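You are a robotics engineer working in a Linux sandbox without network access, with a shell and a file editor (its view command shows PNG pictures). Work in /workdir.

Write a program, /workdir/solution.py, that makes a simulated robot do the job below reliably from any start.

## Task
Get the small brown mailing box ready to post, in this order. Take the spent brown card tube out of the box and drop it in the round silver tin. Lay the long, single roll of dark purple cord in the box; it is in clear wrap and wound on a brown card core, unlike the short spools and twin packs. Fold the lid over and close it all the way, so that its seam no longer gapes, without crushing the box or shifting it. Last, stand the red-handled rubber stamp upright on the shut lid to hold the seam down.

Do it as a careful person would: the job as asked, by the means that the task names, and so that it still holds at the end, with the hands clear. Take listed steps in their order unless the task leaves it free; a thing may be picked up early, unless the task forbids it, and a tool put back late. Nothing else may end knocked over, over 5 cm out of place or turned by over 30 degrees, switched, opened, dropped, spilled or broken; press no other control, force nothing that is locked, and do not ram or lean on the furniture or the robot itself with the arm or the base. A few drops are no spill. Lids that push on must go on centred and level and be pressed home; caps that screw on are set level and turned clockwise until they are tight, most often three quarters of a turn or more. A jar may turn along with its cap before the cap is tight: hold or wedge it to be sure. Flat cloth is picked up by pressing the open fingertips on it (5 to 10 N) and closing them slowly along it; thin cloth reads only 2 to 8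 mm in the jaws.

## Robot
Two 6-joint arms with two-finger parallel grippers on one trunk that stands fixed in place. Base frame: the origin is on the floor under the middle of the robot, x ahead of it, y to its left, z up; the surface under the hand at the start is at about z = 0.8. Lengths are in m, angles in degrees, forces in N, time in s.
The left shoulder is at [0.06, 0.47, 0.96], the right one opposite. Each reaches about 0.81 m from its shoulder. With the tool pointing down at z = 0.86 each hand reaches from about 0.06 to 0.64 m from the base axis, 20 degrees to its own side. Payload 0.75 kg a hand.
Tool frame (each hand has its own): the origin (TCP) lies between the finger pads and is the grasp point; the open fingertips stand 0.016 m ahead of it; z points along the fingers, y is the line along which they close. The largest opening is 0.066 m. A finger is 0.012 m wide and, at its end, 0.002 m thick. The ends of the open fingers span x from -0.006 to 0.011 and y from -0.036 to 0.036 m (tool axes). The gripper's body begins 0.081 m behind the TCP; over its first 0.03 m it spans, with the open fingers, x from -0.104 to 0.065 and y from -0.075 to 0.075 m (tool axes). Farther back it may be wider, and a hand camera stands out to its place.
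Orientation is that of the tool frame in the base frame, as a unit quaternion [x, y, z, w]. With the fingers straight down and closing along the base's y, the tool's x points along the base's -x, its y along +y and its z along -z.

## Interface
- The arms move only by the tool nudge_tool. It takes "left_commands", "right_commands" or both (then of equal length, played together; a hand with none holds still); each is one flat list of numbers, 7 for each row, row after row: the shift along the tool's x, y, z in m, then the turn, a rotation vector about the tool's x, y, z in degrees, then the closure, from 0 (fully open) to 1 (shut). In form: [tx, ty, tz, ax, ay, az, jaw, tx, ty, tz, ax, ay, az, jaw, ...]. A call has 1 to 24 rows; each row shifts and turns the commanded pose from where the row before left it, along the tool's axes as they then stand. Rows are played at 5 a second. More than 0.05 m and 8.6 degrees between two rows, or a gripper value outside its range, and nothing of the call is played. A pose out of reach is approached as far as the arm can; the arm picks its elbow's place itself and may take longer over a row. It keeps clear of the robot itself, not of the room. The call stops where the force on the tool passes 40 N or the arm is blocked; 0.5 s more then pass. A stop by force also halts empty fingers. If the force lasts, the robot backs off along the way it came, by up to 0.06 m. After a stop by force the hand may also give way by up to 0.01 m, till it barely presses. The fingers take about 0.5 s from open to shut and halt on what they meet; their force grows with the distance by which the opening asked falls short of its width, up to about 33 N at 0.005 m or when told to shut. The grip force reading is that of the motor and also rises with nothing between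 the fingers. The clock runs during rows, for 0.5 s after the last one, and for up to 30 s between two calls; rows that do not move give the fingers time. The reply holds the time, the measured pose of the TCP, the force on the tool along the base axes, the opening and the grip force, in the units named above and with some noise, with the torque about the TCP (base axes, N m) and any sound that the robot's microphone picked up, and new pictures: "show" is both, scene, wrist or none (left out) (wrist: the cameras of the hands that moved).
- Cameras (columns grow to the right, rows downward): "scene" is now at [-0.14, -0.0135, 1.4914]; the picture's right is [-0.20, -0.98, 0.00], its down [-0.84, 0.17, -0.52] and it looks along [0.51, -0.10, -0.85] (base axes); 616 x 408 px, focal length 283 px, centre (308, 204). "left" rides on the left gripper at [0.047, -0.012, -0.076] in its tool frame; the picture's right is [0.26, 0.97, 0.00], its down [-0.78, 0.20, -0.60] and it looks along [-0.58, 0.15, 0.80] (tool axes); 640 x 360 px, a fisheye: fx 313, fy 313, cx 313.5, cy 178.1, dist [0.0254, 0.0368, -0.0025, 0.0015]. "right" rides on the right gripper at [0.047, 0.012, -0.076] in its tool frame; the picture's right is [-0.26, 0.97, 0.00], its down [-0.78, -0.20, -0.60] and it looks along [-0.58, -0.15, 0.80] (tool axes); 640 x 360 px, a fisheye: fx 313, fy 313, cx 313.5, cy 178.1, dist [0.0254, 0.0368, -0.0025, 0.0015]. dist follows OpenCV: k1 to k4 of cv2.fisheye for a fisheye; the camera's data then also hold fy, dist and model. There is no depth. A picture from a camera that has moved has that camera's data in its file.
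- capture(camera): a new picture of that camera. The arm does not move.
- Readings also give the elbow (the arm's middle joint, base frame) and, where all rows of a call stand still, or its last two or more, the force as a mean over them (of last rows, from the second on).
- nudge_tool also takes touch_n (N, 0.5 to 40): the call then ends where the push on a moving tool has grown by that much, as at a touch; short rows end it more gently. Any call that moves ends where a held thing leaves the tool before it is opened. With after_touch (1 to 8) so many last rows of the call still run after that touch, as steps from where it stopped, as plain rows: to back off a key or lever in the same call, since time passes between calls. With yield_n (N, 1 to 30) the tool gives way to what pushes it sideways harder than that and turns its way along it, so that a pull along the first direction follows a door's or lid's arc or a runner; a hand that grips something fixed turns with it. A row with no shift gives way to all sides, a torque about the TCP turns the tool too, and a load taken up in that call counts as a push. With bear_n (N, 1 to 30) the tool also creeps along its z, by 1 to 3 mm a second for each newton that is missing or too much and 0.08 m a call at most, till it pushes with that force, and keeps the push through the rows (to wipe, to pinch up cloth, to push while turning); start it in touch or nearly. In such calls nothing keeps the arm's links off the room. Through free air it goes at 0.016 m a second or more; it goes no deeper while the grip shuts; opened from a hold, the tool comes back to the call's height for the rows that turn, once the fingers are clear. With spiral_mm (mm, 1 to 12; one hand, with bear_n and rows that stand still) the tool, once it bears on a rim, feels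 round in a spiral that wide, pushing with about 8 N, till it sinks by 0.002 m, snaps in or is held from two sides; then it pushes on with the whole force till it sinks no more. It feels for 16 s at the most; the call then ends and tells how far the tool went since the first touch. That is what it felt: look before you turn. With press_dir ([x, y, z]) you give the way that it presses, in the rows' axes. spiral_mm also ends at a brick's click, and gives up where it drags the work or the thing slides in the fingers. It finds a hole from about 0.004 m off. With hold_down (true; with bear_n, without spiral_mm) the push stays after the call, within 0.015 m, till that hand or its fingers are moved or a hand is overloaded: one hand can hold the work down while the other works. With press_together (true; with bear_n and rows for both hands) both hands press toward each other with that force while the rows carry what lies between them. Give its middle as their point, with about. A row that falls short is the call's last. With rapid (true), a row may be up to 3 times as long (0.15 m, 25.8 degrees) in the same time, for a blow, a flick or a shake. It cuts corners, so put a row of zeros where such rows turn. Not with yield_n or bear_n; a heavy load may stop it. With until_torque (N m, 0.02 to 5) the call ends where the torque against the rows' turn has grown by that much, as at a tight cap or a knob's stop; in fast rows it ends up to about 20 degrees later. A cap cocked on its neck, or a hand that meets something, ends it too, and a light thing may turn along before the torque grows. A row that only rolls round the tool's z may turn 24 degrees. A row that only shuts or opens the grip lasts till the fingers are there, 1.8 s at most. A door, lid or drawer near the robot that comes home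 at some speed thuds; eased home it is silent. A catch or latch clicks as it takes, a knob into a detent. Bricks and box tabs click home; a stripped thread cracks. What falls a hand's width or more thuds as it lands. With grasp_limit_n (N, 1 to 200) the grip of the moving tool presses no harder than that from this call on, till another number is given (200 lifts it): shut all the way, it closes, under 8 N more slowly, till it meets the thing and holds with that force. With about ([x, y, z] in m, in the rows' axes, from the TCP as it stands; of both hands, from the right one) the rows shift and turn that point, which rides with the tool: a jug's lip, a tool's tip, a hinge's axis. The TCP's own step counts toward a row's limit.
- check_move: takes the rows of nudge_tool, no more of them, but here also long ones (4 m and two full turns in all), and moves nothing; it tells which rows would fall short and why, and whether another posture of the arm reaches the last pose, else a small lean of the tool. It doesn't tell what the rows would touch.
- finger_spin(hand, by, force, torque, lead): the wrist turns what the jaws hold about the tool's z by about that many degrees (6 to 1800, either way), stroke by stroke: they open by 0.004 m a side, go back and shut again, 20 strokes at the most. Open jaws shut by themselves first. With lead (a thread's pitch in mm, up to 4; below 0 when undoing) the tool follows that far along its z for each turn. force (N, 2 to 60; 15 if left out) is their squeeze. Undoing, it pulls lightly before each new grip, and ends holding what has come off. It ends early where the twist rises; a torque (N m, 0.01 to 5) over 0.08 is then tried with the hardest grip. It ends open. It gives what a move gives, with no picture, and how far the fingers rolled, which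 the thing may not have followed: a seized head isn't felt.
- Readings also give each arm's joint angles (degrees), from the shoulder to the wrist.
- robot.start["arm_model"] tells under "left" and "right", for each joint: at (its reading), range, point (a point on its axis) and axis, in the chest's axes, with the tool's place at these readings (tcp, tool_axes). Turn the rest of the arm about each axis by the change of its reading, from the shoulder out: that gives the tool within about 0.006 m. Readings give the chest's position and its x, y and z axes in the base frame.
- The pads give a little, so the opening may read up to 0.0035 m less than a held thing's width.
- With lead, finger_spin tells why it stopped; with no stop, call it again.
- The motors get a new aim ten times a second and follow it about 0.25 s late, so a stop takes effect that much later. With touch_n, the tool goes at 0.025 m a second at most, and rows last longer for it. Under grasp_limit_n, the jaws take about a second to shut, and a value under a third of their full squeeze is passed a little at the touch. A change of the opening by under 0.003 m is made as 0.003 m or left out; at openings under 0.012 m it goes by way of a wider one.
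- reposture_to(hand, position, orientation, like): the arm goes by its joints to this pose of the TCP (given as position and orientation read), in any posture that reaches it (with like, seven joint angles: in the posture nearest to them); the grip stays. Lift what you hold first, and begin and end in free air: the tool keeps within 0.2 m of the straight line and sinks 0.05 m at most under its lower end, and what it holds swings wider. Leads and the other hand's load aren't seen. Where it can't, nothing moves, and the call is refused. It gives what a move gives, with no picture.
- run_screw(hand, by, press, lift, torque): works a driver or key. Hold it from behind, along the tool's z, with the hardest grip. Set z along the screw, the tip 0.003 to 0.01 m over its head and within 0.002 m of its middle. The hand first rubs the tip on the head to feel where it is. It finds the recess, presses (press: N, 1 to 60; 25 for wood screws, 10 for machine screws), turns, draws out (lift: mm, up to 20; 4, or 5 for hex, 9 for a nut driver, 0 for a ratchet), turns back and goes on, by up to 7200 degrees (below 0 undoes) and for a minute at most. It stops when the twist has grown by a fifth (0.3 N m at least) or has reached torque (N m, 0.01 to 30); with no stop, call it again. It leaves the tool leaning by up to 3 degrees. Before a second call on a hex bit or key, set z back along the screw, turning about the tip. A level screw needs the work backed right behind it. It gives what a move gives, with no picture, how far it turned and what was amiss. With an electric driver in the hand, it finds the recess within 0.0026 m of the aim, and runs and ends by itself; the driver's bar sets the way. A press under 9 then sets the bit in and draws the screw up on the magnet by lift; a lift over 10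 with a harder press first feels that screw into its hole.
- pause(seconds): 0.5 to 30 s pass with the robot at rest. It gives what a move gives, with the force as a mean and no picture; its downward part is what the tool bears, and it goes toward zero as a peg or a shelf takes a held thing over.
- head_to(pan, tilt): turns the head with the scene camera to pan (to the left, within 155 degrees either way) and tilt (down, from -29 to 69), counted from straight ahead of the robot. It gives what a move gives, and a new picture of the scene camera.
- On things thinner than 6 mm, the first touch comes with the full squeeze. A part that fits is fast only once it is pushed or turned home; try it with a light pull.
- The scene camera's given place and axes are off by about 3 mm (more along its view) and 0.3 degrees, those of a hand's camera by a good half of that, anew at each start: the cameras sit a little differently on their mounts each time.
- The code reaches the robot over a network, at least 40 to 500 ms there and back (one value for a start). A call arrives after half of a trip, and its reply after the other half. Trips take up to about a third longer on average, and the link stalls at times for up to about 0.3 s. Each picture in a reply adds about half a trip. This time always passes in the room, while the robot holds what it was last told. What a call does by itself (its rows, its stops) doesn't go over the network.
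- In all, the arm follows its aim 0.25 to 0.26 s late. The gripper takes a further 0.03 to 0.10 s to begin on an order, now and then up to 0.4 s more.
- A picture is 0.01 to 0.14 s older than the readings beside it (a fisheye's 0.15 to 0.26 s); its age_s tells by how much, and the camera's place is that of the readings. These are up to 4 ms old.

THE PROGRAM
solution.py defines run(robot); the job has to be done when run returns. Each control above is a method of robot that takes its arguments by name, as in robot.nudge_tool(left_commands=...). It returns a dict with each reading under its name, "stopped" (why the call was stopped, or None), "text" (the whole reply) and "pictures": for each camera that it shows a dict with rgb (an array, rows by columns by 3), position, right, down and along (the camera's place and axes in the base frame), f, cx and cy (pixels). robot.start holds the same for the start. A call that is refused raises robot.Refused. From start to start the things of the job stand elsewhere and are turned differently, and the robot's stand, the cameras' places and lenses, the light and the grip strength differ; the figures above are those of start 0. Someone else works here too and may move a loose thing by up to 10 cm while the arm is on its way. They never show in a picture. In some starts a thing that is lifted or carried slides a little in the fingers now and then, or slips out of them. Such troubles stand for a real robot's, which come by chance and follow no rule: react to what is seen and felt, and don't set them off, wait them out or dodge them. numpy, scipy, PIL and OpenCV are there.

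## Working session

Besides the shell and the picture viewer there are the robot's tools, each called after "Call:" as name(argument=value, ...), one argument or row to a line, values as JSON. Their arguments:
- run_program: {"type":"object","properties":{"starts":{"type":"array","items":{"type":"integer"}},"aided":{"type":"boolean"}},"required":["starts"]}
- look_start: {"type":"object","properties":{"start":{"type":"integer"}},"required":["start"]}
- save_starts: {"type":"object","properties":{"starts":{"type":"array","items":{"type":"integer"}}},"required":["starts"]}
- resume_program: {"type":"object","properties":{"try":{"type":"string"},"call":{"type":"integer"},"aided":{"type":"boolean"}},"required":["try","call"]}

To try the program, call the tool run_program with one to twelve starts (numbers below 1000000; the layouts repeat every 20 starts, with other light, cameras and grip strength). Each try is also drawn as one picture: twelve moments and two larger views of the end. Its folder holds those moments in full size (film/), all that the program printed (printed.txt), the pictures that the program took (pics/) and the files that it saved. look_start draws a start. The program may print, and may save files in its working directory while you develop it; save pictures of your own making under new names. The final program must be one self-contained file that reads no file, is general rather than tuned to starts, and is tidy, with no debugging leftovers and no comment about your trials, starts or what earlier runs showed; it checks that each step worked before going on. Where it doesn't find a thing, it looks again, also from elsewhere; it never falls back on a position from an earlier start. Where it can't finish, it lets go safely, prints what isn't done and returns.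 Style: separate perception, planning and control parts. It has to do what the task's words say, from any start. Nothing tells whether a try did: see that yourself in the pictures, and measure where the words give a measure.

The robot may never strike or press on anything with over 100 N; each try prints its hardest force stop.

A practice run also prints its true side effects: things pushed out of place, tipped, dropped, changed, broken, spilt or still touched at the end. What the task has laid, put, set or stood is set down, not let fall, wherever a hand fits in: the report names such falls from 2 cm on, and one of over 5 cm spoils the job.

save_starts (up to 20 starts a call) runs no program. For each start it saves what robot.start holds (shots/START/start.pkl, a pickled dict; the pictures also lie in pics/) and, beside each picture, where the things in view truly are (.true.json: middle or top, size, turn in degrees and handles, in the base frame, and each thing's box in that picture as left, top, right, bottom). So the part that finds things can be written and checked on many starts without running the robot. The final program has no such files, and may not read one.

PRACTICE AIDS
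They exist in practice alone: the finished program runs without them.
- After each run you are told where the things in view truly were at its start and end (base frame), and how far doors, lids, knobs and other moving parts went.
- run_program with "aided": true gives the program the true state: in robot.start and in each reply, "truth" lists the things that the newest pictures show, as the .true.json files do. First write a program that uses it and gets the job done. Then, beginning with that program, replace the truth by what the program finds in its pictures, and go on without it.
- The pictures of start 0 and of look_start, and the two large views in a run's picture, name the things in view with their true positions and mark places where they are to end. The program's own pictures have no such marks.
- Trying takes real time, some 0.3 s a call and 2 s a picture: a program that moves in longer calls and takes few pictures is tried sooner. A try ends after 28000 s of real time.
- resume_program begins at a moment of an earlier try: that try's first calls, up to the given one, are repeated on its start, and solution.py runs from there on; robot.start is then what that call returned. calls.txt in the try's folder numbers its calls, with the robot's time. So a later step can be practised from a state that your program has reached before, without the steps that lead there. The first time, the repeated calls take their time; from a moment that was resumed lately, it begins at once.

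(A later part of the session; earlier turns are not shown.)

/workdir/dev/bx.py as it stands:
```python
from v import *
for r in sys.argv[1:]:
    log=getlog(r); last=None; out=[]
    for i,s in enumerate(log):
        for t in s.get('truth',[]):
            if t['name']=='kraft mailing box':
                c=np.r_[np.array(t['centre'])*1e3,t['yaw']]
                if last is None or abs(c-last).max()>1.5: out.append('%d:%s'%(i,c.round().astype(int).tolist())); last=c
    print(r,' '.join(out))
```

Call:
run_program(
  starts=[163,164,166,167,168,169],
  aided=true,
)

```text
start 163: the program ran to its end; ended at 388 s after 159 calls; force stops 0; side effects: none; picture: runs/031_start163/film.png
truly, at the start (base frame, m): spent card core middle [0.39, 0.0, 0.825], turned -90.0 degrees; scrap tin top [0.453, -0.295, 0.804], turned -91.0 degrees; wrapped purple cone middle [0.444, 0.176, 0.815], turned -90.0 degrees; mailing box top [0.39, 0.0, 0.804], turned 90.0 degrees; mailing box lid middle [0.318, 0.0, 0.901], turned to 110.0 degrees (shut 0.0, open 115.0); rubber stamp middle [0.333, -0.304, 0.839], turned 86.0 degrees; mailing box top top [0.314, 0.0, 0.905], turned 90.0 degrees; scrap tin middle [0.453, -0.295, 0.825], turned -91.0 degrees; bench scale tare button middle [0.544, -0.255, 0.819], slid to -0.0 (shut 0.0, open 0.002); kraft mailing box middle [0.39, 0.0, 0.821], turned 90.0 degrees; prussian blue cord spool middle [0.603, 0.118, 0.922], turned -90.0 degrees; whale-fall blue cord spool middle [0.603, 0.089, 0.922], turned -90.0 degrees; iceland blue cord spool middle [0.603, 0.148, 0.922], turned -90.0 degrees; bench scale middle [0.63, -0.2, 0.809], turned -90.0 degrees; jade blue cord spool middle [0.603, 0.059, 0.922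], turned -90.0 degrees; navy twin pack middle [0.562, -0.06, 0.814], turned -93.0 degrees
truly, at the end (base frame, m): spent card core middle [0.462, -0.295, 0.815], turned -74.0 degrees; scrap tin top [0.453, -0.295, 0.804], turned -91.0 degrees; mailing box top [0.393, -0.021, 0.804], turned 87.0 degrees; mailing box lid middle [0.402, -0.021, 0.842], turned to -0.0 degrees (shut 0.0, open 115.0); rubber stamp middle [0.409, -0.02, 0.883], turned -150.0 degrees; mailing box top top [0.407, -0.021, 0.844], turned 87.0 degrees; sponge middle [0.32, -0.6, 0.816]; scrap tin middle [0.453, -0.295, 0.825], turned -91.0 degrees; spray bottle trigger middle [0.388, -0.807, 1.025], turned to -0.0 degrees (shut 0.0, open 20.0); empty bobbin middle [0.535, 0.545, 0.822], turned 110.0 degrees; wrapped ivory spool middle [0.554, 0.443, 0.814], turned 46.0 degrees; wrapped coral spool middle [0.538, 0.336, 0.814], turned 72.0 degrees; wrapped lilac spool middle [0.527, 0.291, 0.814], turned 174.0 degrees; red cord sample sachet middle [0.55, -0.565, 0.801], turned -86.0 degrees; blue cord cone middle [0.605, 0.5, 0.862], turned -90.0 degrees; blossom twin pack middle [0.585, 0.389, 0.814], turned -52.0 degrees
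truly, parts that move: mailing box lid turns from 0 (shut) to 115 (open) degrees: 110 at the start, -0 to 112.6 on the way, -0 at the end; bench scale tare button slides from 0 (shut) to 2 (open) mm: -0 at the start, -0 to -0 on the way, -0 at the end; spray bottle trigger turns from 0 (shut) to 20 (open) degrees: -0 at the start, -0 to -0 on the way, -0 at the end; printer power switch turns from -12 (shut) to 12 (open) degrees: -12 at the start, -12 to -12 on the way, -12 at the end
The box is ready to post.

start 164: the program ran to its end; ended at 385 s after 151 calls; force stops 0; side effects: none; picture: runs/031_start164/film.png
truly, at the start (base frame, m): spent card core middle [0.39, 0.0, 0.825], turned -90.0 degrees; scrap tin top [0.445, -0.243, 0.804], turned 166.0 degrees; wrapped purple cone middle [0.444, 0.176, 0.815], turned -90.0 degrees; mailing box top [0.39, 0.0, 0.804], turned 90.0 degrees; mailing box lid middle [0.318, 0.0, 0.901], turned to 110.0 degrees (shut 0.0, open 115.0); rubber stamp middle [0.368, -0.342, 0.839], turned -89.0 degrees; mailing box top top [0.314, 0.0, 0.905], turned 90.0 degrees; kraft mailing box middle [0.39, 0.0, 0.821], turned 90.0 degrees; scrap tin middle [0.445, -0.243, 0.825], turned 166.0 degrees; bench scale tare button middle [0.544, -0.255, 0.819], slid to -0.0 (shut 0.0, open 0.002); jade blue cord spool middle [0.603, 0.059, 0.922], turned -90.0 degrees; whale-fall blue cord spool middle [0.603, 0.089, 0.922], turned -90.0 degrees; prussian blue cord spool middle [0.603, 0.118, 0.922], turned -90.0 degrees; iceland blue cord spool middle [0.603, 0.148, 0.922], turned -90.0 degrees; kraft sample tray middle [0.62, 0.08, 0.944], turned -90.0 degrees; moonlight blue cord spool middle [0.632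, 0.088, 0.956], turned -90.0 degrees
truly, at the end (base frame, m): spent card core middle [0.446, -0.241, 0.815], turned 120.0 degrees; scrap tin top [0.445, -0.241, 0.804], turned 167.0 degrees; mailing box top [0.382, 0.008, 0.804], turned 92.0 degrees; mailing box lid middle [0.391, 0.008, 0.842], turned to -0.0 degrees (shut 0.0, open 115.0); rubber stamp middle [0.401, 0.011, 0.883], turned -58.0 degrees; mailing box top top [0.397, 0.008, 0.844], turned 92.0 degrees; sponge middle [0.32, -0.6, 0.816]; spray bottle trigger middle [0.388, -0.807, 1.025], turned to -0.0 degrees (shut 0.0, open 20.0); scrap tin middle [0.445, -0.241, 0.825], turned 167.0 degrees; wrapped ivory spool middle [0.554, 0.443, 0.814], turned 46.0 degrees; wrapped coral spool middle [0.538, 0.336, 0.814], turned 72.0 degrees; red cord sample sachet middle [0.55, -0.565, 0.801], turned -86.0 degrees; wrapped lilac spool middle [0.527, 0.291, 0.814], turned 174.0 degrees; blue cord cone middle [0.605, 0.5, 0.862], turned -90.0 degrees; green cord sample sachet middle [0.54, -0.645, 0.801], turned -96.0 degrees; blossom twin pack middle [0.585, 0.389, 0.814], turned -52.0 degrees
truly, parts that move: mailing box lid turns from 0 (shut) to 115 (open) degrees: 110 at the start, -0 to 110.3 on the way, -0 at the end; bench scale tare button slides from 0 (shut) to 2 (open) mm: -0 at the start, -0 to -0 on the way, -0 at the end; spray bottle trigger turns from 0 (shut) to 20 (open) degrees: -0 at the start, -0 to -0 on the way, -0 at the end; printer power switch turns from -12 (shut) to 12 (open) degrees: -12 at the start, -12 to -12 on the way, -12 at the end
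The box is ready to post.

start 166: the program ran to its end; ended at 412 s after 140 calls; force stops 0; side effects: none; picture: runs/031_start166/film.png
truly, at the start (base frame, m): spent card core middle [0.39, 0.0, 0.825], turned -90.0 degrees; scrap tin top [0.44, -0.137, 0.804], turned 20.0 degrees; wrapped purple cone middle [0.444, 0.176, 0.815], turned -90.0 degrees; mailing box top [0.39, 0.0, 0.804], turned 90.0 degrees; mailing box lid middle [0.318, 0.0, 0.901], turned to 110.0 degrees (shut 0.0, open 115.0); rubber stamp middle [0.296, -0.259, 0.839], turned -105.0 degrees; mailing box top top [0.314, 0.0, 0.905], turned 90.0 degrees; scrap tin middle [0.44, -0.137, 0.825], turned 20.0 degrees; kraft mailing box middle [0.39, 0.0, 0.821], turned 90.0 degrees; bench scale tare button middle [0.544, -0.255, 0.819], slid to -0.0 (shut 0.0, open 0.002); navy twin pack middle [0.562, -0.06, 0.814], turned -93.0 degrees; prussian blue cord spool middle [0.603, 0.118, 0.922], turned -90.0 degrees; whale-fall blue cord spool middle [0.603, 0.089, 0.922], turned -90.0 degrees; iceland blue cord spool middle [0.603, 0.148, 0.922], turned -90.0 degrees; jade blue cord spool middle [0.603, 0.059, 0.922], turned -90.0 degrees; wave blue cord spool middle [0.632, 0.118, 0.956], turned -90.0 degrees
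truly, at the end (base frame, m): spent card core middle [0.439, -0.138, 0.825], turned -99.0 degrees; scrap tin top [0.44, -0.137, 0.804], turned 21.0 degrees; wrapped purple cone middle [0.384, -0.012, 0.819], turned 179.0 degrees; mailing box top [0.39, 0.001, 0.804], turned 90.0 degrees; mailing box lid middle [0.399, 0.001, 0.842], turned to -0.0 degrees (shut 0.0, open 115.0); rubber stamp middle [0.413, 0.007, 0.883], turned -87.0 degrees; mailing box top top [0.405, 0.001, 0.844], turned 90.0 degrees; sponge middle [0.32, -0.6, 0.816]; wrapped ivory spool middle [0.554, 0.443, 0.814], turned 46.0 degrees; wrapped coral spool middle [0.538, 0.336, 0.814], turned 72.0 degrees; red cord sample sachet middle [0.55, -0.565, 0.801], turned -86.0 degrees; wrapped lilac spool middle [0.527, 0.291, 0.814], turned 174.0 degrees; green cord sample sachet middle [0.54, -0.645, 0.801], turned -96.0 degrees; blue cord cone middle [0.605, 0.5, 0.862], turned -90.0 degrees; bench scale tare button middle [0.544, -0.255, 0.819], slid to -0.0 (shut 0.0, open 0.002); blossom twin pack middle [0.585, 0.389, 0.814], turned -52.0 degrees
truly, parts that move: mailing box lid turns from 0 (shut) to 115 (open) degrees: 110 at the start, -0 to 110.1 on the way, -0 at the end; bench scale tare button slides from 0 (shut) to 2 (open) mm: -0 at the start, -0 to -0 on the way, -0 at the end; spray bottle trigger turns from 0 (shut) to 20 (open) degrees: -0 at the start, -0 to -0 on the way, -0 at the end
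The box is ready to post.

start 167: the program ran to its end; ended at 679 s after 219 calls; force stops 0; side effects: none; picture: runs/031_start167/film.png
truly, at the start (base frame, m): spent card core middle [0.39, 0.0, 0.825], turned -90.0 degrees; scrap tin top [0.407, -0.234, 0.804], turned 25.0 degrees; wrapped purple cone middle [0.444, 0.176, 0.815], turned -90.0 degrees; mailing box top [0.39, 0.0, 0.804], turned 90.0 degrees; mailing box lid middle [0.318, 0.0, 0.901], turned to 110.0 degrees (shut 0.0, open 115.0); rubber stamp middle [0.313, -0.305, 0.839], turned 134.0 degrees; mailing box top top [0.314, 0.0, 0.905], turned 90.0 degrees; scrap tin middle [0.407, -0.234, 0.825], turned 25.0 degrees; kraft mailing box middle [0.39, 0.0, 0.821], turned 90.0 degrees; bench scale tare button middle [0.544, -0.255, 0.819], slid to -0.0 (shut 0.0, open 0.002); whale-fall blue cord spool middle [0.603, 0.089, 0.922], turned -90.0 degrees; prussian blue cord spool middle [0.603, 0.118, 0.922], turned -90.0 degrees; jade blue cord spool middle [0.603, 0.059, 0.922], turned -90.0 degrees; iceland blue cord spool middle [0.603, 0.148, 0.922], turned -90.0 degrees; navy twin pack middle [0.562, -0.06, 0.814], turned -93.0 degrees; kraft sample tray middle [0.62, 0.08, 0.944], turned -90.0 degrees
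truly, at the end (base frame, m): spent card core middle [0.401, -0.233, 0.825], turned 143.0 degrees; scrap tin top [0.407, -0.234, 0.804], turned 25.0 degrees; wrapped purple cone middle [0.394, -0.009, 0.816], turned -4.0 degrees; mailing box top [0.391, -0.001, 0.804], turned 90.0 degrees; mailing box lid middle [0.4, -0.001, 0.842], turned to -0.0 degrees (shut 0.0, open 115.0); rubber stamp middle [0.409, -0.001, 0.883], turned 112.0 degrees; mailing box top top [0.406, -0.001, 0.844], turned 90.0 degrees; sponge middle [0.32, -0.6, 0.816]; scrap tin middle [0.407, -0.234, 0.825], turned 25.0 degrees; wrapped ivory spool middle [0.554, 0.444, 0.814], turned 46.0 degrees; spray bottle trigger middle [0.388, -0.807, 1.025], turned to -0.0 degrees (shut 0.0, open 20.0); wrapped coral spool middle [0.538, 0.336, 0.814], turned 72.0 degrees; wrapped lilac spool middle [0.527, 0.292, 0.814], turned 174.0 degrees; blue cord cone middle [0.605, 0.5, 0.862], turned -90.0 degrees; red cord sample sachet middle [0.55, -0.565, 0.801], turned -86.0 degrees; blossom twin pack middle [0.585, 0.389, 0.814], turned -52.0 degrees
truly, parts that move: mailing box lid turns from 0 (shut) to 115 (open) degrees: 110 at the start, -0 to 110.3 on the way, -0 at the end; bench scale tare button slides from 0 (shut) to 2 (open) mm: -0 at the start, -0 to -0 on the way, -0 at the end; spray bottle trigger turns from 0 (shut) to 20 (open) degrees: -0 at the start, -0 to -0 on the way, -0 at the end
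! 91 None ['heard: thud']
The box is ready to post.

start 168: the program ran to its end; ended at 426 s after 166 calls; force stops 0; side effects: none; picture: runs/031_start168/film.png
truly, at the start (base frame, m): spent card core middle [0.39, 0.1, 0.825], turned -90.0 degrees; scrap tin top [0.444, -0.169, 0.804], turned 177.0 degrees; wrapped purple cone middle [0.444, 0.276, 0.815], turned -90.0 degrees; mailing box top [0.39, 0.1, 0.804], turned 90.0 degrees; mailing box lid middle [0.318, 0.1, 0.901], turned to 110.0 degrees (shut 0.0, open 115.0); rubber stamp middle [0.266, -0.222, 0.839], turned 49.0 degrees; mailing box top top [0.314, 0.1, 0.905], turned 90.0 degrees; scrap tin middle [0.444, -0.169, 0.825], turned 177.0 degrees; kraft mailing box middle [0.39, 0.1, 0.821], turned 90.0 degrees; bench scale tare button middle [0.544, -0.155, 0.819], slid to -0.0 (shut 0.0, open 0.002); prussian blue cord spool middle [0.603, 0.218, 0.922], turned -90.0 degrees; whale-fall blue cord spool middle [0.603, 0.189, 0.922], turned -90.0 degrees; iceland blue cord spool middle [0.603, 0.248, 0.922], turned -90.0 degrees; jade blue cord spool middle [0.603, 0.159, 0.922], turned -90.0 degrees; wave blue cord spool middle [0.632, 0.218, 0.956], turned -90.0 degrees; moonlight blue cord spool middle [0.632, 0.188, 0.956], turned -90.0 degrees
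truly, at the end (base frame, m): spent card core middle [0.436, -0.165, 0.825], turned -157.0 degrees; scrap tin top [0.444, -0.169, 0.804], turned 177.0 degrees; mailing box top [0.392, 0.099, 0.804], turned 90.0 degrees; mailing box lid middle [0.401, 0.099, 0.842], turned to -0.0 degrees (shut 0.0, open 115.0); rubber stamp middle [0.418, 0.099, 0.883], turned 52.0 degrees; mailing box top top [0.407, 0.099, 0.844], turned 90.0 degrees; sponge middle [0.32, -0.5, 0.816]; spray bottle trigger middle [0.388, -0.707, 1.025], turned to -0.0 degrees (shut 0.0, open 20.0); spray bottle middle [0.42, -0.725, 0.935], turned -30.0 degrees; wrapped lilac spool middle [0.527, 0.392, 0.814], turned 174.0 degrees; wrapped coral spool middle [0.538, 0.436, 0.814], turned 72.0 degrees; red cord sample sachet middle [0.55, -0.465, 0.801], turned -86.0 degrees; green cord sample sachet middle [0.54, -0.545, 0.801], turned -96.0 degrees; wrapped ivory spool middle [0.554, 0.544, 0.814], turned 46.0 degrees; blossom twin pack middle [0.585, 0.489, 0.814], turned -52.0 degrees; scrap tin middle [0.444, -0.169, 0.825], turned 177.0 degrees
truly, parts that move: mailing box lid turns from 0 (shut) to 115 (open) degrees: 110 at the start, -0 to 110.3 on the way, -0 at the end; bench scale tare button slides from 0 (shut) to 2 (open) mm: -0 at the start, -0 to -0 on the way, -0 at the end; spray bottle trigger turns from 0 (shut) to 20 (open) degrees: -0 at the start, -0 to -0 on the way, -0 at the end
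The box is ready to post.

start 169: the program ran to its end; ended at 523 s after 177 calls; force stops 0; side effects: none; picture: runs/031_start169/film.png
truly, at the start (base frame, m): spent card core middle [0.39, 0.1, 0.825], turned -90.0 degrees; scrap tin top [0.448, -0.101, 0.804], turned 16.0 degrees; wrapped purple cone middle [0.444, 0.276, 0.815], turned -90.0 degrees; mailing box top [0.39, 0.1, 0.804], turned 90.0 degrees; mailing box lid middle [0.318, 0.1, 0.901], turned to 110.0 degrees (shut 0.0, open 115.0); rubber stamp middle [0.288, -0.133, 0.839], turned 130.0 degrees; mailing box top top [0.314, 0.1, 0.905], turned 90.0 degrees; kraft mailing box middle [0.39, 0.1, 0.821], turned 90.0 degrees; scrap tin middle [0.448, -0.101, 0.825], turned 16.0 degrees; jade blue cord spool middle [0.603, 0.159, 0.922], turned -90.0 degrees; whale-fall blue cord spool middle [0.603, 0.189, 0.922], turned -90.0 degrees; prussian blue cord spool middle [0.603, 0.218, 0.922], turned -90.0 degrees; iceland blue cord spool middle [0.603, 0.248, 0.922], turned -90.0 degrees; kraft sample tray middle [0.62, 0.18, 0.944], turned -90.0 degrees; moonlight blue cord spool middle [0.632, 0.188, 0.956], turned -90.0 degrees; wave blue cord spool middle [0.632, 0.218, 0.956], turned -90.0 degrees
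truly, at the end (base frame, m): spent card core middle [0.447, -0.095, 0.815], turned 134.0 degrees; scrap tin top [0.448, -0.103, 0.804], turned 16.0 degrees; mailing box top [0.391, 0.094, 0.804], turned 90.0 degrees; mailing box lid middle [0.4, 0.094, 0.842], turned to -0.0 degrees (shut 0.0, open 115.0); rubber stamp middle [0.411, 0.092, 0.883], turned 143.0 degrees; mailing box top top [0.406, 0.094, 0.844], turned 90.0 degrees; sponge middle [0.32, -0.5, 0.816]; spray bottle trigger middle [0.388, -0.707, 1.025], turned to -0.0 degrees (shut 0.0, open 20.0); spray bottle middle [0.42, -0.725, 0.935], turned -30.0 degrees; wrapped lilac spool middle [0.527, 0.391, 0.814], turned 174.0 degrees; wrapped coral spool middle [0.538, 0.436, 0.814], turned 72.0 degrees; red cord sample sachet middle [0.55, -0.465, 0.801], turned -86.0 degrees; green cord sample sachet middle [0.54, -0.545, 0.801], turned -96.0 degrees; wrapped ivory spool middle [0.554, 0.543, 0.814], turned 46.0 degrees; blossom twin pack middle [0.585, 0.489, 0.814], turned -52.0 degrees; yellow cord sample sachet middle [0.55, -0.625, 0.801], turned -81.0 degrees
truly, parts that move: mailing box lid turns from 0 (shut) to 115 (open) degrees: 110 at the start, -0 to 112.3 on the way, -0 at the end; bench scale tare button slides from 0 (shut) to 2 (open) mm: -0 at the start, -0 to -0 on the way, -0 at the end; spray bottle trigger turns from 0 (shut) to 20 (open) degrees: -0 at the start, -0 to -0 on the way, -0 at the end
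! 64 stopped in row 4 (left hand): the held thing left the tool; the commanded pose is now the measured one []
The box is ready to post.
```

```bash
cd /workdir && ls && ls dev src && wc -l src/* && cat dev/mk.sh
```

```text
__pycache__
dev
pics
runs
shots
solution.py
src
src_017
start0
dev:
ad.py
an2.py
an3.py
base.py
bx.py
c.sh
common.py
ctl0.py
drop.py
drop2.py
drop3.py
drops.py
e1.py
e2.py
e3.py
e4.py
e5.py
ed.py
efit.py
exp1.py
exp2.py
exp3.py
exp4.py
exp5.py
exp6.py
exp7.py
exp8.py
exp9.py
f1.py
f2.py
f3.py
f4.py
f5.py
f6.py
f7.py
f8.py
fing.py
g1.py
g2.py
g3.py
g4.py
g5.py
g6.py
hist.py
k1.py
k2.py
k3.py
kin.py
l1.py
lib.py
ls.py
m.png
m2.png
mk.sh
mont.py
o.sh
p1.py
p2.py
q1.py
q10.py
q11.py
q12.py
q13.py
q14.py
q15.py
q16.py
q2.py
q3.py
q4.py
q5.py
q6.py
q7.py
q8.py
q9.py
r1.py
r2.py
r3.py
rec.py
ref.pkl
refind.py
rf.py
s1.py
s2.py
s3.py
s4.py
s5.py
shape.py
t1.py
t2.py
t3.py
t4.py
tab.py
trace.py
truecam.py
truestart.py
truth.py
v.py
w1.py
w2.py
w3.py
w4.py

src:
00_head.py
10_things.py
20_see.py
30_find.py
40_plan.py
50_control.py
60_job.py
  117 src/00_head.py
  271 src/10_things.py
  257 src/20_see.py
  105 src/30_find.py
  385 src/40_plan.py
  150 src/50_control.py
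  414 src/60_job.py
 1699 total
#!/bin/bash
# mk.sh [extras] -> traced solution.py ; mk.sh final -> clean
cd /workdir
if [ "$1" = final ]; then cat src/*.py > solution.py; else cat src/*.py dev/trace.py "$@" dev/rec.py > solution.py; fi
python3 -m py_compile solution.py && wc -l solution.py
```

```bash
cd /workdir/dev && python3 bx.py 031_start163 | tail -30
```

```text
031_start163 0:[390, 0, 821, 90] 36:[392, 6, 821, 90] 37:[390, -7, 821, 89] 50:[390, -12, 830, 89] 52:[388, -17, 821, 87] 104:[387, -19, 821, 87] 105:[391, -20, 821, 87] 113:[392, -22, 821, 87]
```

```bash
cd /workdir && cat src/00_head.py src/10_things.py
```

```text
"""Pack a mailing box: card tube into the tin, cord roll into the box, lid shut, stamp on top.

Perception fits the outlines of the things' shapes to the pictures, which also gives the error
of each hand's pose readings. Planning picks poses and routes that are in reach and clear of the
things. Control plays them on the soft arms. The job ties these together and checks every step.
Lengths are in metres and angles in degrees; a pose is a pair (position, rotation matrix).
"""
import copy
import functools
import itertools
from collections import namedtuple

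import cv2
import numpy as np
from scipy.optimize import least_squares
from scipy.spatial.transform import Rotation

# ======================================================================== geometry

TABLE = 0.8
WORK_AREA = np.array([[0.17, -0.55], [0.58, 0.55]])
STOCK_LINE = 0.515    # beyond this x, the bench is heaped with other spools and packs
UP = np.array([0.0, 0.0, 1.0])


def rotation(vector):
    return cv2.Rodrigues(np.radians(vector, dtype=float))[0]


def turn(axes, angles):
    """Turns about the named axes, each as the turns before it have left it."""
    return functools.reduce(np.matmul, [rotation([angle * (axis == name) for name in "XYZ"])
                                        for axis, angle in zip(axes, angles)])


def rotation_vector(matrix):
    return Rotation.from_matrix(matrix).as_rotvec(degrees=True)


def unit(vectors):
    return vectors / (np.linalg.norm(vectors, axis=-1, keepdims=True) + 1e-12)


def bearing(vector):
    return np.degrees(np.arctan2(vector[1], vector[0]))


def swing(start, end):
    """The least rotation that takes one direction to another, or an array of such."""
    angle = np.arccos((start * end).sum(-1, keepdims=True).clip(-1, 1))
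    return Rotation.from_rotvec(unit(np.cross(start, end)) * angle).as_matrix()


def degrees_between(axes, other):
    return np.linalg.norm(rotation_vector(axes.T @ other))


def attitude(yaw, lean=0.0, side=0.0):
    """Tool axes with the fingers down, then tipped ahead by lean and to the left by side."""
    return turn("ZYX", [yaw, -lean, side]) @ np.diag([-1.0, 1.0, -1.0])


def moved(pose, shift):
    return pose[0] + shift, pose[1]


def placed(pose, points):
    return pose[0] + np.asarray(points) @ pose[1].T


def inverse(pose):
    return -pose[0] @ pose[1], pose[1].T


def chained(outer, inner):
    """The pose of what has the inner pose in the frame of the outer one."""
    return placed(outer, inner[0]), outer[1] @ inner[1]


def between(start, end, step, degrees):
    """Poses on the straight way to end, at most step and degrees apart; start is left out."""
    shift, twist = end[0] - start[0], rotation_vector(start[1].T @ end[1])
    count = int(max(1, np.ceil(np.linalg.norm(shift) / step), np.ceil(np.linalg.norm(twist) / degrees)))
    return [(start[0] + shift * k / count, start[1] @ rotation(twist * k / count)) for k in range(1, count + 1)]


def thinned(poses, step, degrees):
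    """As few of the closely spaced poses as keeps them at most step and degrees apart; the first is left out."""
    kept = poses[:1]
    for pose, following in zip(poses[1:], poses[2:]):
        if len(between(kept[-1], following, step, degrees)) > 1:
            kept.append(pose)
    return kept[1:] + poses[-1:]


def cuboid(xs, ys, zs):
    return np.array(list(itertools.product(xs, ys, zs)), float)


def edge_points(corners, count):
    """Points on the lines between all pairs of corners."""
    return np.concatenate([np.linspace(a, b, count) for a, b in itertools.combinations(corners, 2)])


def grid(reach, step):
    """Offsets on a square grid, up to reach from its middle."""
    line = np.arange(-(reach // step), reach // step + 1) * step
    points = np.stack(np.meshgrid(line, line), -1).reshape(-1, 2)
    return points[np.linalg.norm(points, axis=1) <= reach + step / 2]


def lathe(profile, count=32):
    """Points of a body of revolution about z, from (radius, height) pairs."""
    angles = np.linspace(0, 2 * np.pi, count, endpoint=False)
    return np.array([[r * np.cos(a), r * np.sin(a), z] for r, z in profile for a in angles])


# ======================================================================== the things

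# A tone is a weighted sum of the logarithms of red, green and blue. It is higher inside a part
# than around it, by about 1 across a clear edge, whatever the exposure and the colour cast.
KRAFT = np.array([0.9, 0.0, -1.0]) / 0.3
DEEP_BROWN = np.array([0.75, 0.0, -1.0]) / 0.3
RED = np.array([1.0, -1.0, 0.0]) / 0.7
DARK = np.array([-1.0, -1.0, -1.0]) / 2.0
DARK_PURPLE = np.array([-0.72, -0.72, 0.65]) / 0.45
BLUE = np.array([0.0, -1.0, 1.0]) / 0.33
MAGENTA = np.array([1.0, -2.0, 1.0]) / 0.33
STEEL = np.array([-1.0, 0.0, 0.85]) / 0.25
SHADE = np.array([-1.0, -1.0, -1.0]) / 0.7

# A convex part: its corner points, its tone, and the thing's other parts that hide its outline.
# A flat one shows only from the side that it faces.
Part = namedtuple("Part", "points tone hidden_by faces", defaults=((), None))
# A cuboid between two opposite corners, which are given in the frame of its pose.
Block = namedtuple("Block", "pose low high")


def ledge(front, right, low, high):
    """A block on the bench that reaches from that x and y on, between two heights over its top."""
    return Block((TABLE * UP, np.eye(3)), (front, right, low), (1, 1, high))


def lying(height, yaws, spin=0.0, dip=0.0):
    """Stances with the thing's z level or dipping, one for each yaw."""
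    return [(height, turn("ZYZ", [yaw, 90 + dip, spin])) for yaw in yaws]


class Thing:
    """A known shape. Its state is its position and a rotation vector that is added to its axes;
    spread tells how far off each of these numbers may be."""

    NAME, PARTS = "", ()
    STANCES = ()          # the ways in which it can rest: the height of its origin, and its axes
    PERCHES = ()          # and those in which it needs a wall to rest on or against
    SPREAD = (0.01, 0.01, 0.0005, 0.5, 0.5, 15)     # of its state, once it is roughly found
    STEP = 0.004          # the spacing of the places at which it is looked for
    HUES = ()             # tones that its first part must show against what lies around it
    GRAIN = 0.0           # finer detail than this only disturbs the fit of its outline

    def __init__(self, position=np.zeros(3), axes=np.eye(3)):
        self.state, self.axes = np.r_[position, 0.0, 0.0, 0.0], axes
        self.spread = np.zeros(6)

    def at(self, position, axes):
        """A copy in another pose."""
        other = copy.deepcopy(self)
        other.state[:6], other.axes = np.r_[position, 0.0, 0.0, 0.0], axes
        return other

    def pose(self, state=None):
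        state = self.state if state is None else state
        return state[:3].copy(), rotation(state[3:6]) @ self.axes

    def corners(self, state=None):
        pose = self.pose(state)
        return [placed(pose, part.points) for part in self.PARTS]

    def middle(self):
        corners = np.concatenate(self.corners())
        return (corners.min(0) + corners.max(0)) / 2

    def blocks(self):
        """Blocks that hold all of the thing's matter."""
        return [Block(self.pose(), part.points.min(0), part.points.max(0)) for part in self.PARTS
                if part.faces is None]


class Box(Thing):
    """Its x runs from the hinge to the seam; the lid's angle is a seventh number of its state."""

    NAME, STEP, SPREAD = "mailing box", 0.008, Thing.SPREAD + (10,)
    DEPTH, WIDTH, HEIGHT, FLOOR, WALL = 0.104, 0.14, 0.042, 0.004, 0.003
    HINGE = np.array([-DEPTH / 2, 0.0, HEIGHT + 0.001])
    PARTS = (Part(cuboid((-DEPTH / 2, DEPTH / 2), (-WIDTH / 2, WIDTH / 2), (0, HEIGHT)), KRAFT, (1, 2)),
             Part(cuboid((0, 0.1075), (-WIDTH / 2, WIDTH / 2), (-0.001, 0.001)), KRAFT, (0, 2)),
             Part(cuboid((0.1055, 0.1075), (-0.059, 0.059), (-0.02, 0)), KRAFT, (0, 1)))
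    STANCES = [(0.0, turn("Z", [yaw])) for yaw in range(-84, 85, 12)]

    def __init__(self, position=np.zeros(3), axes=np.eye(3), angle=110.0):
        super().__init__(position, axes)
        self.state, self.spread = np.r_[self.state, angle], np.zeros(7)

    @property
    def angle(self):
        return self.state[6]

    def opened(self, angle):
        return Box(*self.pose(), angle)

    def lid(self, state=None):
        """The lid's frame: at the hinge, x along the lid and z out of its top."""
        state = self.state if state is None else state
        return chained(self.pose(state), (self.HINGE, rotation([0, -state[6], 0])))

    def corners(self, state=None):
        frames = self.pose(state), self.lid(state), self.lid(state)
        return [placed(frame, part.points) for frame, part in zip(frames, self.PARTS)]

    def middle(self):
        return placed(self.pose(), UP * self.HEIGHT / 2)

    def inset(self, points):
        """How far inside the walls the points lie, seen from above."""
        local = abs(placed(inverse(self.pose()), points))
        return np.minimum(self.DEPTH / 2 - local[..., 0], self.WIDTH / 2 - local[..., 1]) - self.WALL

    def blocks(self):
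        x, y, z, wall = self.DEPTH / 2, self.WIDTH / 2, self.HEIGHT, self.WALL
        walls = [((-x, -y, 0), (wall - x, y, z)), ((x - wall, -y, 0), (x, y, z)),
                 ((-x, -y, 0), (x, wall - y, z)), ((-x, y - wall, 0), (x, y, z))]
        return ([Block(self.pose(), *ends) for ends in walls]
                + [Block(self.lid(), part.points.min(0), part.points.max(0)) for part in self.PARTS[1:]])


class Tin(Thing):
    NAME, RADIUS, HEIGHT, FLOOR = "tin", 0.036, 0.05, 0.004
    PARTS = (Part(lathe([(RADIUS - 0.001, HEIGHT)]), STEEL),
             Part(lathe([(RADIUS, 0), (RADIUS, HEIGHT)]), SHADE))
    STANCES, SPREAD = [(0.0, np.eye(3))], (0.01, 0.01, 0.0005, 0, 0, 0)

    def inset(self, points):
        return self.RADIUS - 0.002 - np.linalg.norm(points[..., :2] - self.state[:2], axis=-1)

    def blocks(self):
        return [Block((self.state[:3], turn("Z", [angle])), (self.RADIUS - 0.002, -0.01, 0),
                      (self.RADIUS, 0.01, self.HEIGHT)) for angle in range(0, 360, 30)]


class Portable(Thing):
    """A thing that is round about its z where the fingers take it."""

    SPINE, BALL = (), 0.0115          # the middles and the radius of balls that fill it
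    OPENINGS = (0.0, 0.0)   # of the fingers as they come to it: in the open, and by a wall
    SQUEEZE = 0.0         # in newtons
    WIDTH = 0.0           # what the opening reads with it in the fingers
    WIDTHS = (0.0, 0.0)   # and the least and the most that it may read
    SLACK = 0.012         # how much the fingers open to let go of it
    SKEW = 4.0            # how far the fingers may have to turn it as they close
    GRIPS = cuboid([0], [0], (0, 0.006, 0.011))     # how far along, beside and short of its handle they may close
    LEAN = -10            # of the hand that looks for it on the bench
    PITCHES = (0, -15, 15, -35, 35)   # turns in the fingers that are tried when it is looked at there
    ON_EDGE = 0.0         # if the fingers close further on it, it has to be rolled over first

    def handle(self):
        """Where to take it, in its own frame."""
        return np.zeros(3)

    def balls(self):
        return placed(self.pose(), self.SPINE)

    def stops(self):
        """Stances in which it may be put down on the way: its first one, and its present one turned round."""
        position, axes = self.pose()
        height = position[2] - np.concatenate(self.corners())[:, 2].min()
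        return self.STANCES[:1] + [(height, turn("Z", [yaw]) @ axes) for yaw in (0, 70, -70) if abs(axes[2, 2]) < 0.5]


class Tube(Portable):
    NAME, RADIUS, LENGTH = "card tube", 0.0115, 0.042
    PARTS = (Part(lathe([(RADIUS, -LENGTH / 2), (RADIUS, LENGTH / 2)]), DEEP_BROWN),
             Part(lathe([(RADIUS - 0.002, LENGTH / 2)]), SHADE, faces=UP),
             Part(lathe([(RADIUS - 0.002, -LENGTH / 2)]), SHADE, faces=-UP))
    STANCES = [(LENGTH / 2, np.eye(3))] + lying(RADIUS, range(0, 180, 20))
    PERCHES = lying(0.021, range(0, 360, 24), dip=35) + lying(0.0238, range(0, 360, 30), dip=60)
    SPINE = np.outer([-0.0095, 0, 0.0095], UP)
    OPENINGS, SQUEEZE, WIDTH, WIDTHS = (0.048, 0.038), 6.0, 0.023, (0.012, 0.03)

    @property
    def SKEW(self):
        return 4.0 + 21.0 * abs(self.pose()[1][2, 2])

    def handle(self):
        return UP * 0.012 * self.pose()[1][2, 2]


class Roll(Portable):
    NAME, RADIUS, LENGTH, GRAIN = "roll of cord", 0.0152, 0.086, 0.0014
    PARTS = (Part(lathe([(0.011, -LENGTH / 2), (RADIUS, -0.037), (RADIUS, 0.037), (0.011, LENGTH / 2)]),
                  DARK_PURPLE),)
    HUES = (BLUE, MAGENTA)
    STANCES = lying(RADIUS, range(0, 180, 12))
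    PERCHES = (lying(0.021, range(0, 180, 12)) + lying(RADIUS + Box.HEIGHT - Box.FLOOR / 2, range(0, 180, 12))
               + lying(0.033, range(0, 360, 12), dip=-23) + lying(0.04, range(0, 360, 12), dip=-35)
               + lying(0.043, range(0, 360, 12), dip=-46))
    SPINE = np.outer(np.linspace(-0.038, 0.038, 17), UP)
    WRAP = np.array([0.018, 0.018, 0.054])
    OPENINGS, SQUEEZE, WIDTH, WIDTHS, SLACK = (0.066, 0.054), 28.0, 0.043, (0.02, 0.052), 0.007
    GRIPS = cuboid((0, -0.018, 0.018, -0.03, 0.03), (0, -0.007, 0.007, -0.013, 0.013), (0.005, 0.009))
    ON_EDGE = 0.034       # on edge, the stiff seam of its wrap would stand higher than the box
    PITCHES = ()          # from so close, the glare on the wrap hides its ends

    def blocks(self):
        return [Block(self.pose(), -self.WRAP, self.WRAP)]


class Stamp(Portable):
    NAME = "stamp"
    PARTS = (Part(lathe([(0.0065, 0.0395), (0.0136, 0.062), (0.0137, 0.065), (0.0101, 0.0764), (0.004, 0.078)]),
                  RED, (1,)),
             Part(lathe([(0.0087, 0.024), (0.0085, 0.03), (0.0065, 0.0395)]), RED, (0,)),
             Part(cuboid((-0.0145, 0.0145), (-0.03, 0.03), (0.002, 0.0235)), DARK, (0, 1)))
    HUES = (RED * 1.5,)
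    STANCES = ([(0.0, turn("Z", [yaw])) for yaw in range(0, 180, 15)]
               + lying(0.0145, range(0, 360, 15)) + lying(0.032, range(0, 360, 15), 90, 12))
    SPINE = np.r_[cuboid([0], (-0.018, 0.018), [0.012]), np.outer(np.arange(0.012, 0.07, 0.009), UP)]
    OPENINGS, SQUEEZE, WIDTH, WIDTHS, SLACK, LEAN = (0.066, 0.05), 20.0, 0.026, (0.008, 0.033), 0.032, 15
    GRIPS = cuboid([0], (0, -0.011, 0.011), (0, 0.006, 0.011))

    def handle(self):
        return UP * 0.063


class Bench(dict):
    """The things, each under its class, as they were last seen."""

    # The top, which a fingertip may come close to, and the raised stock at the back of the bench.
    FIXTURES = [ledge(0, -1, -1, -0.008), ledge(0.57, -0.03, 0.06, 0.155), ledge(0.61, -0.03, 0.06, 0.22),
                ledge(0.67, -1, 0, 0.22)]
    # What a hand that is on its way keeps clear of besides: the top itself and the loose stock on it.
    STOCK = [ledge(0, -1, -1, 0.003), ledge(STOCK_LINE, -1, 0, 0.04)]

    def others(self, *kinds):
        return [thing for kind, thing in self.items() if kind not in kinds]

    def blocks(self, *left_out):
        return self.FIXTURES + [block for thing in self.others(*left_out) for block in thing.blocks()]

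    def holder(self, point):
        """The kind of container that the point is in or close to, if any."""
        kind = max((Tin, Box), key=lambda kind: self[kind].inset(point))
        return kind if self[kind].inset(point) > -0.04 else None

    def admits(self, thing):
        """Whether the thing could rest where it is: borne on both sides of its middle, and in no wall."""
        if not isinstance(thing, Portable):
            return True
        balls, axis = thing.balls(), thing.pose()[1][:, 2]
        gaps, further = (self.wall_gaps(balls + step * axis) - thing.BALL for step in (0, 0.002))
        propped = (gaps < 0.01) & (abs(further - gaps) > 0.0005)      # a wall that runs alongside bears nothing
        borne = propped | (balls[:, 2] - self.floor(balls, type(thing)) - thing.BALL < 0.01)
        reach = (balls - balls.mean(0))[borne, :2] @ axis[:2]
        return gaps.min() > -0.003 and (reach < 0.003).any() and (reach > -0.003).any()

    def opening(self, thing):
        """How wide the fingers are to be open as they come to the thing."""
        return thing.OPENINGS[int(self.wall_gaps(placed(thing.pose(), thing.handle())) < 0.055)]

    def wall_gaps(self, points):
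        """How far the points are from the walls of the box and the tin."""
        gaps = np.full(np.shape(points)[:-1], np.inf)
        for container in self.others(Tube, Roll, Stamp):
            aside, above = abs(container.inset(points) + 0.0015) - 0.0015, points[..., 2] - TABLE - container.HEIGHT
            gaps = np.minimum(gaps, np.hypot(aside.clip(0), above.clip(0)))
        return gaps

    def floor(self, points, kind):
        """The height at which a thing of that kind would come to rest under each point."""
        heights = np.full(np.shape(points)[:-1], TABLE)
        if issubclass(kind, Portable):
            if Box in self:
                top = Box.FLOOR if self[Box].angle > 30 else Box.HEIGHT + 0.002
                heights = np.where(self[Box].inset(points) > 0, TABLE + top, heights)
            if Tin in self:
                heights = np.where(self[Tin].inset(points) > 0, TABLE + Tin.FLOOR, heights)
        return heights
```

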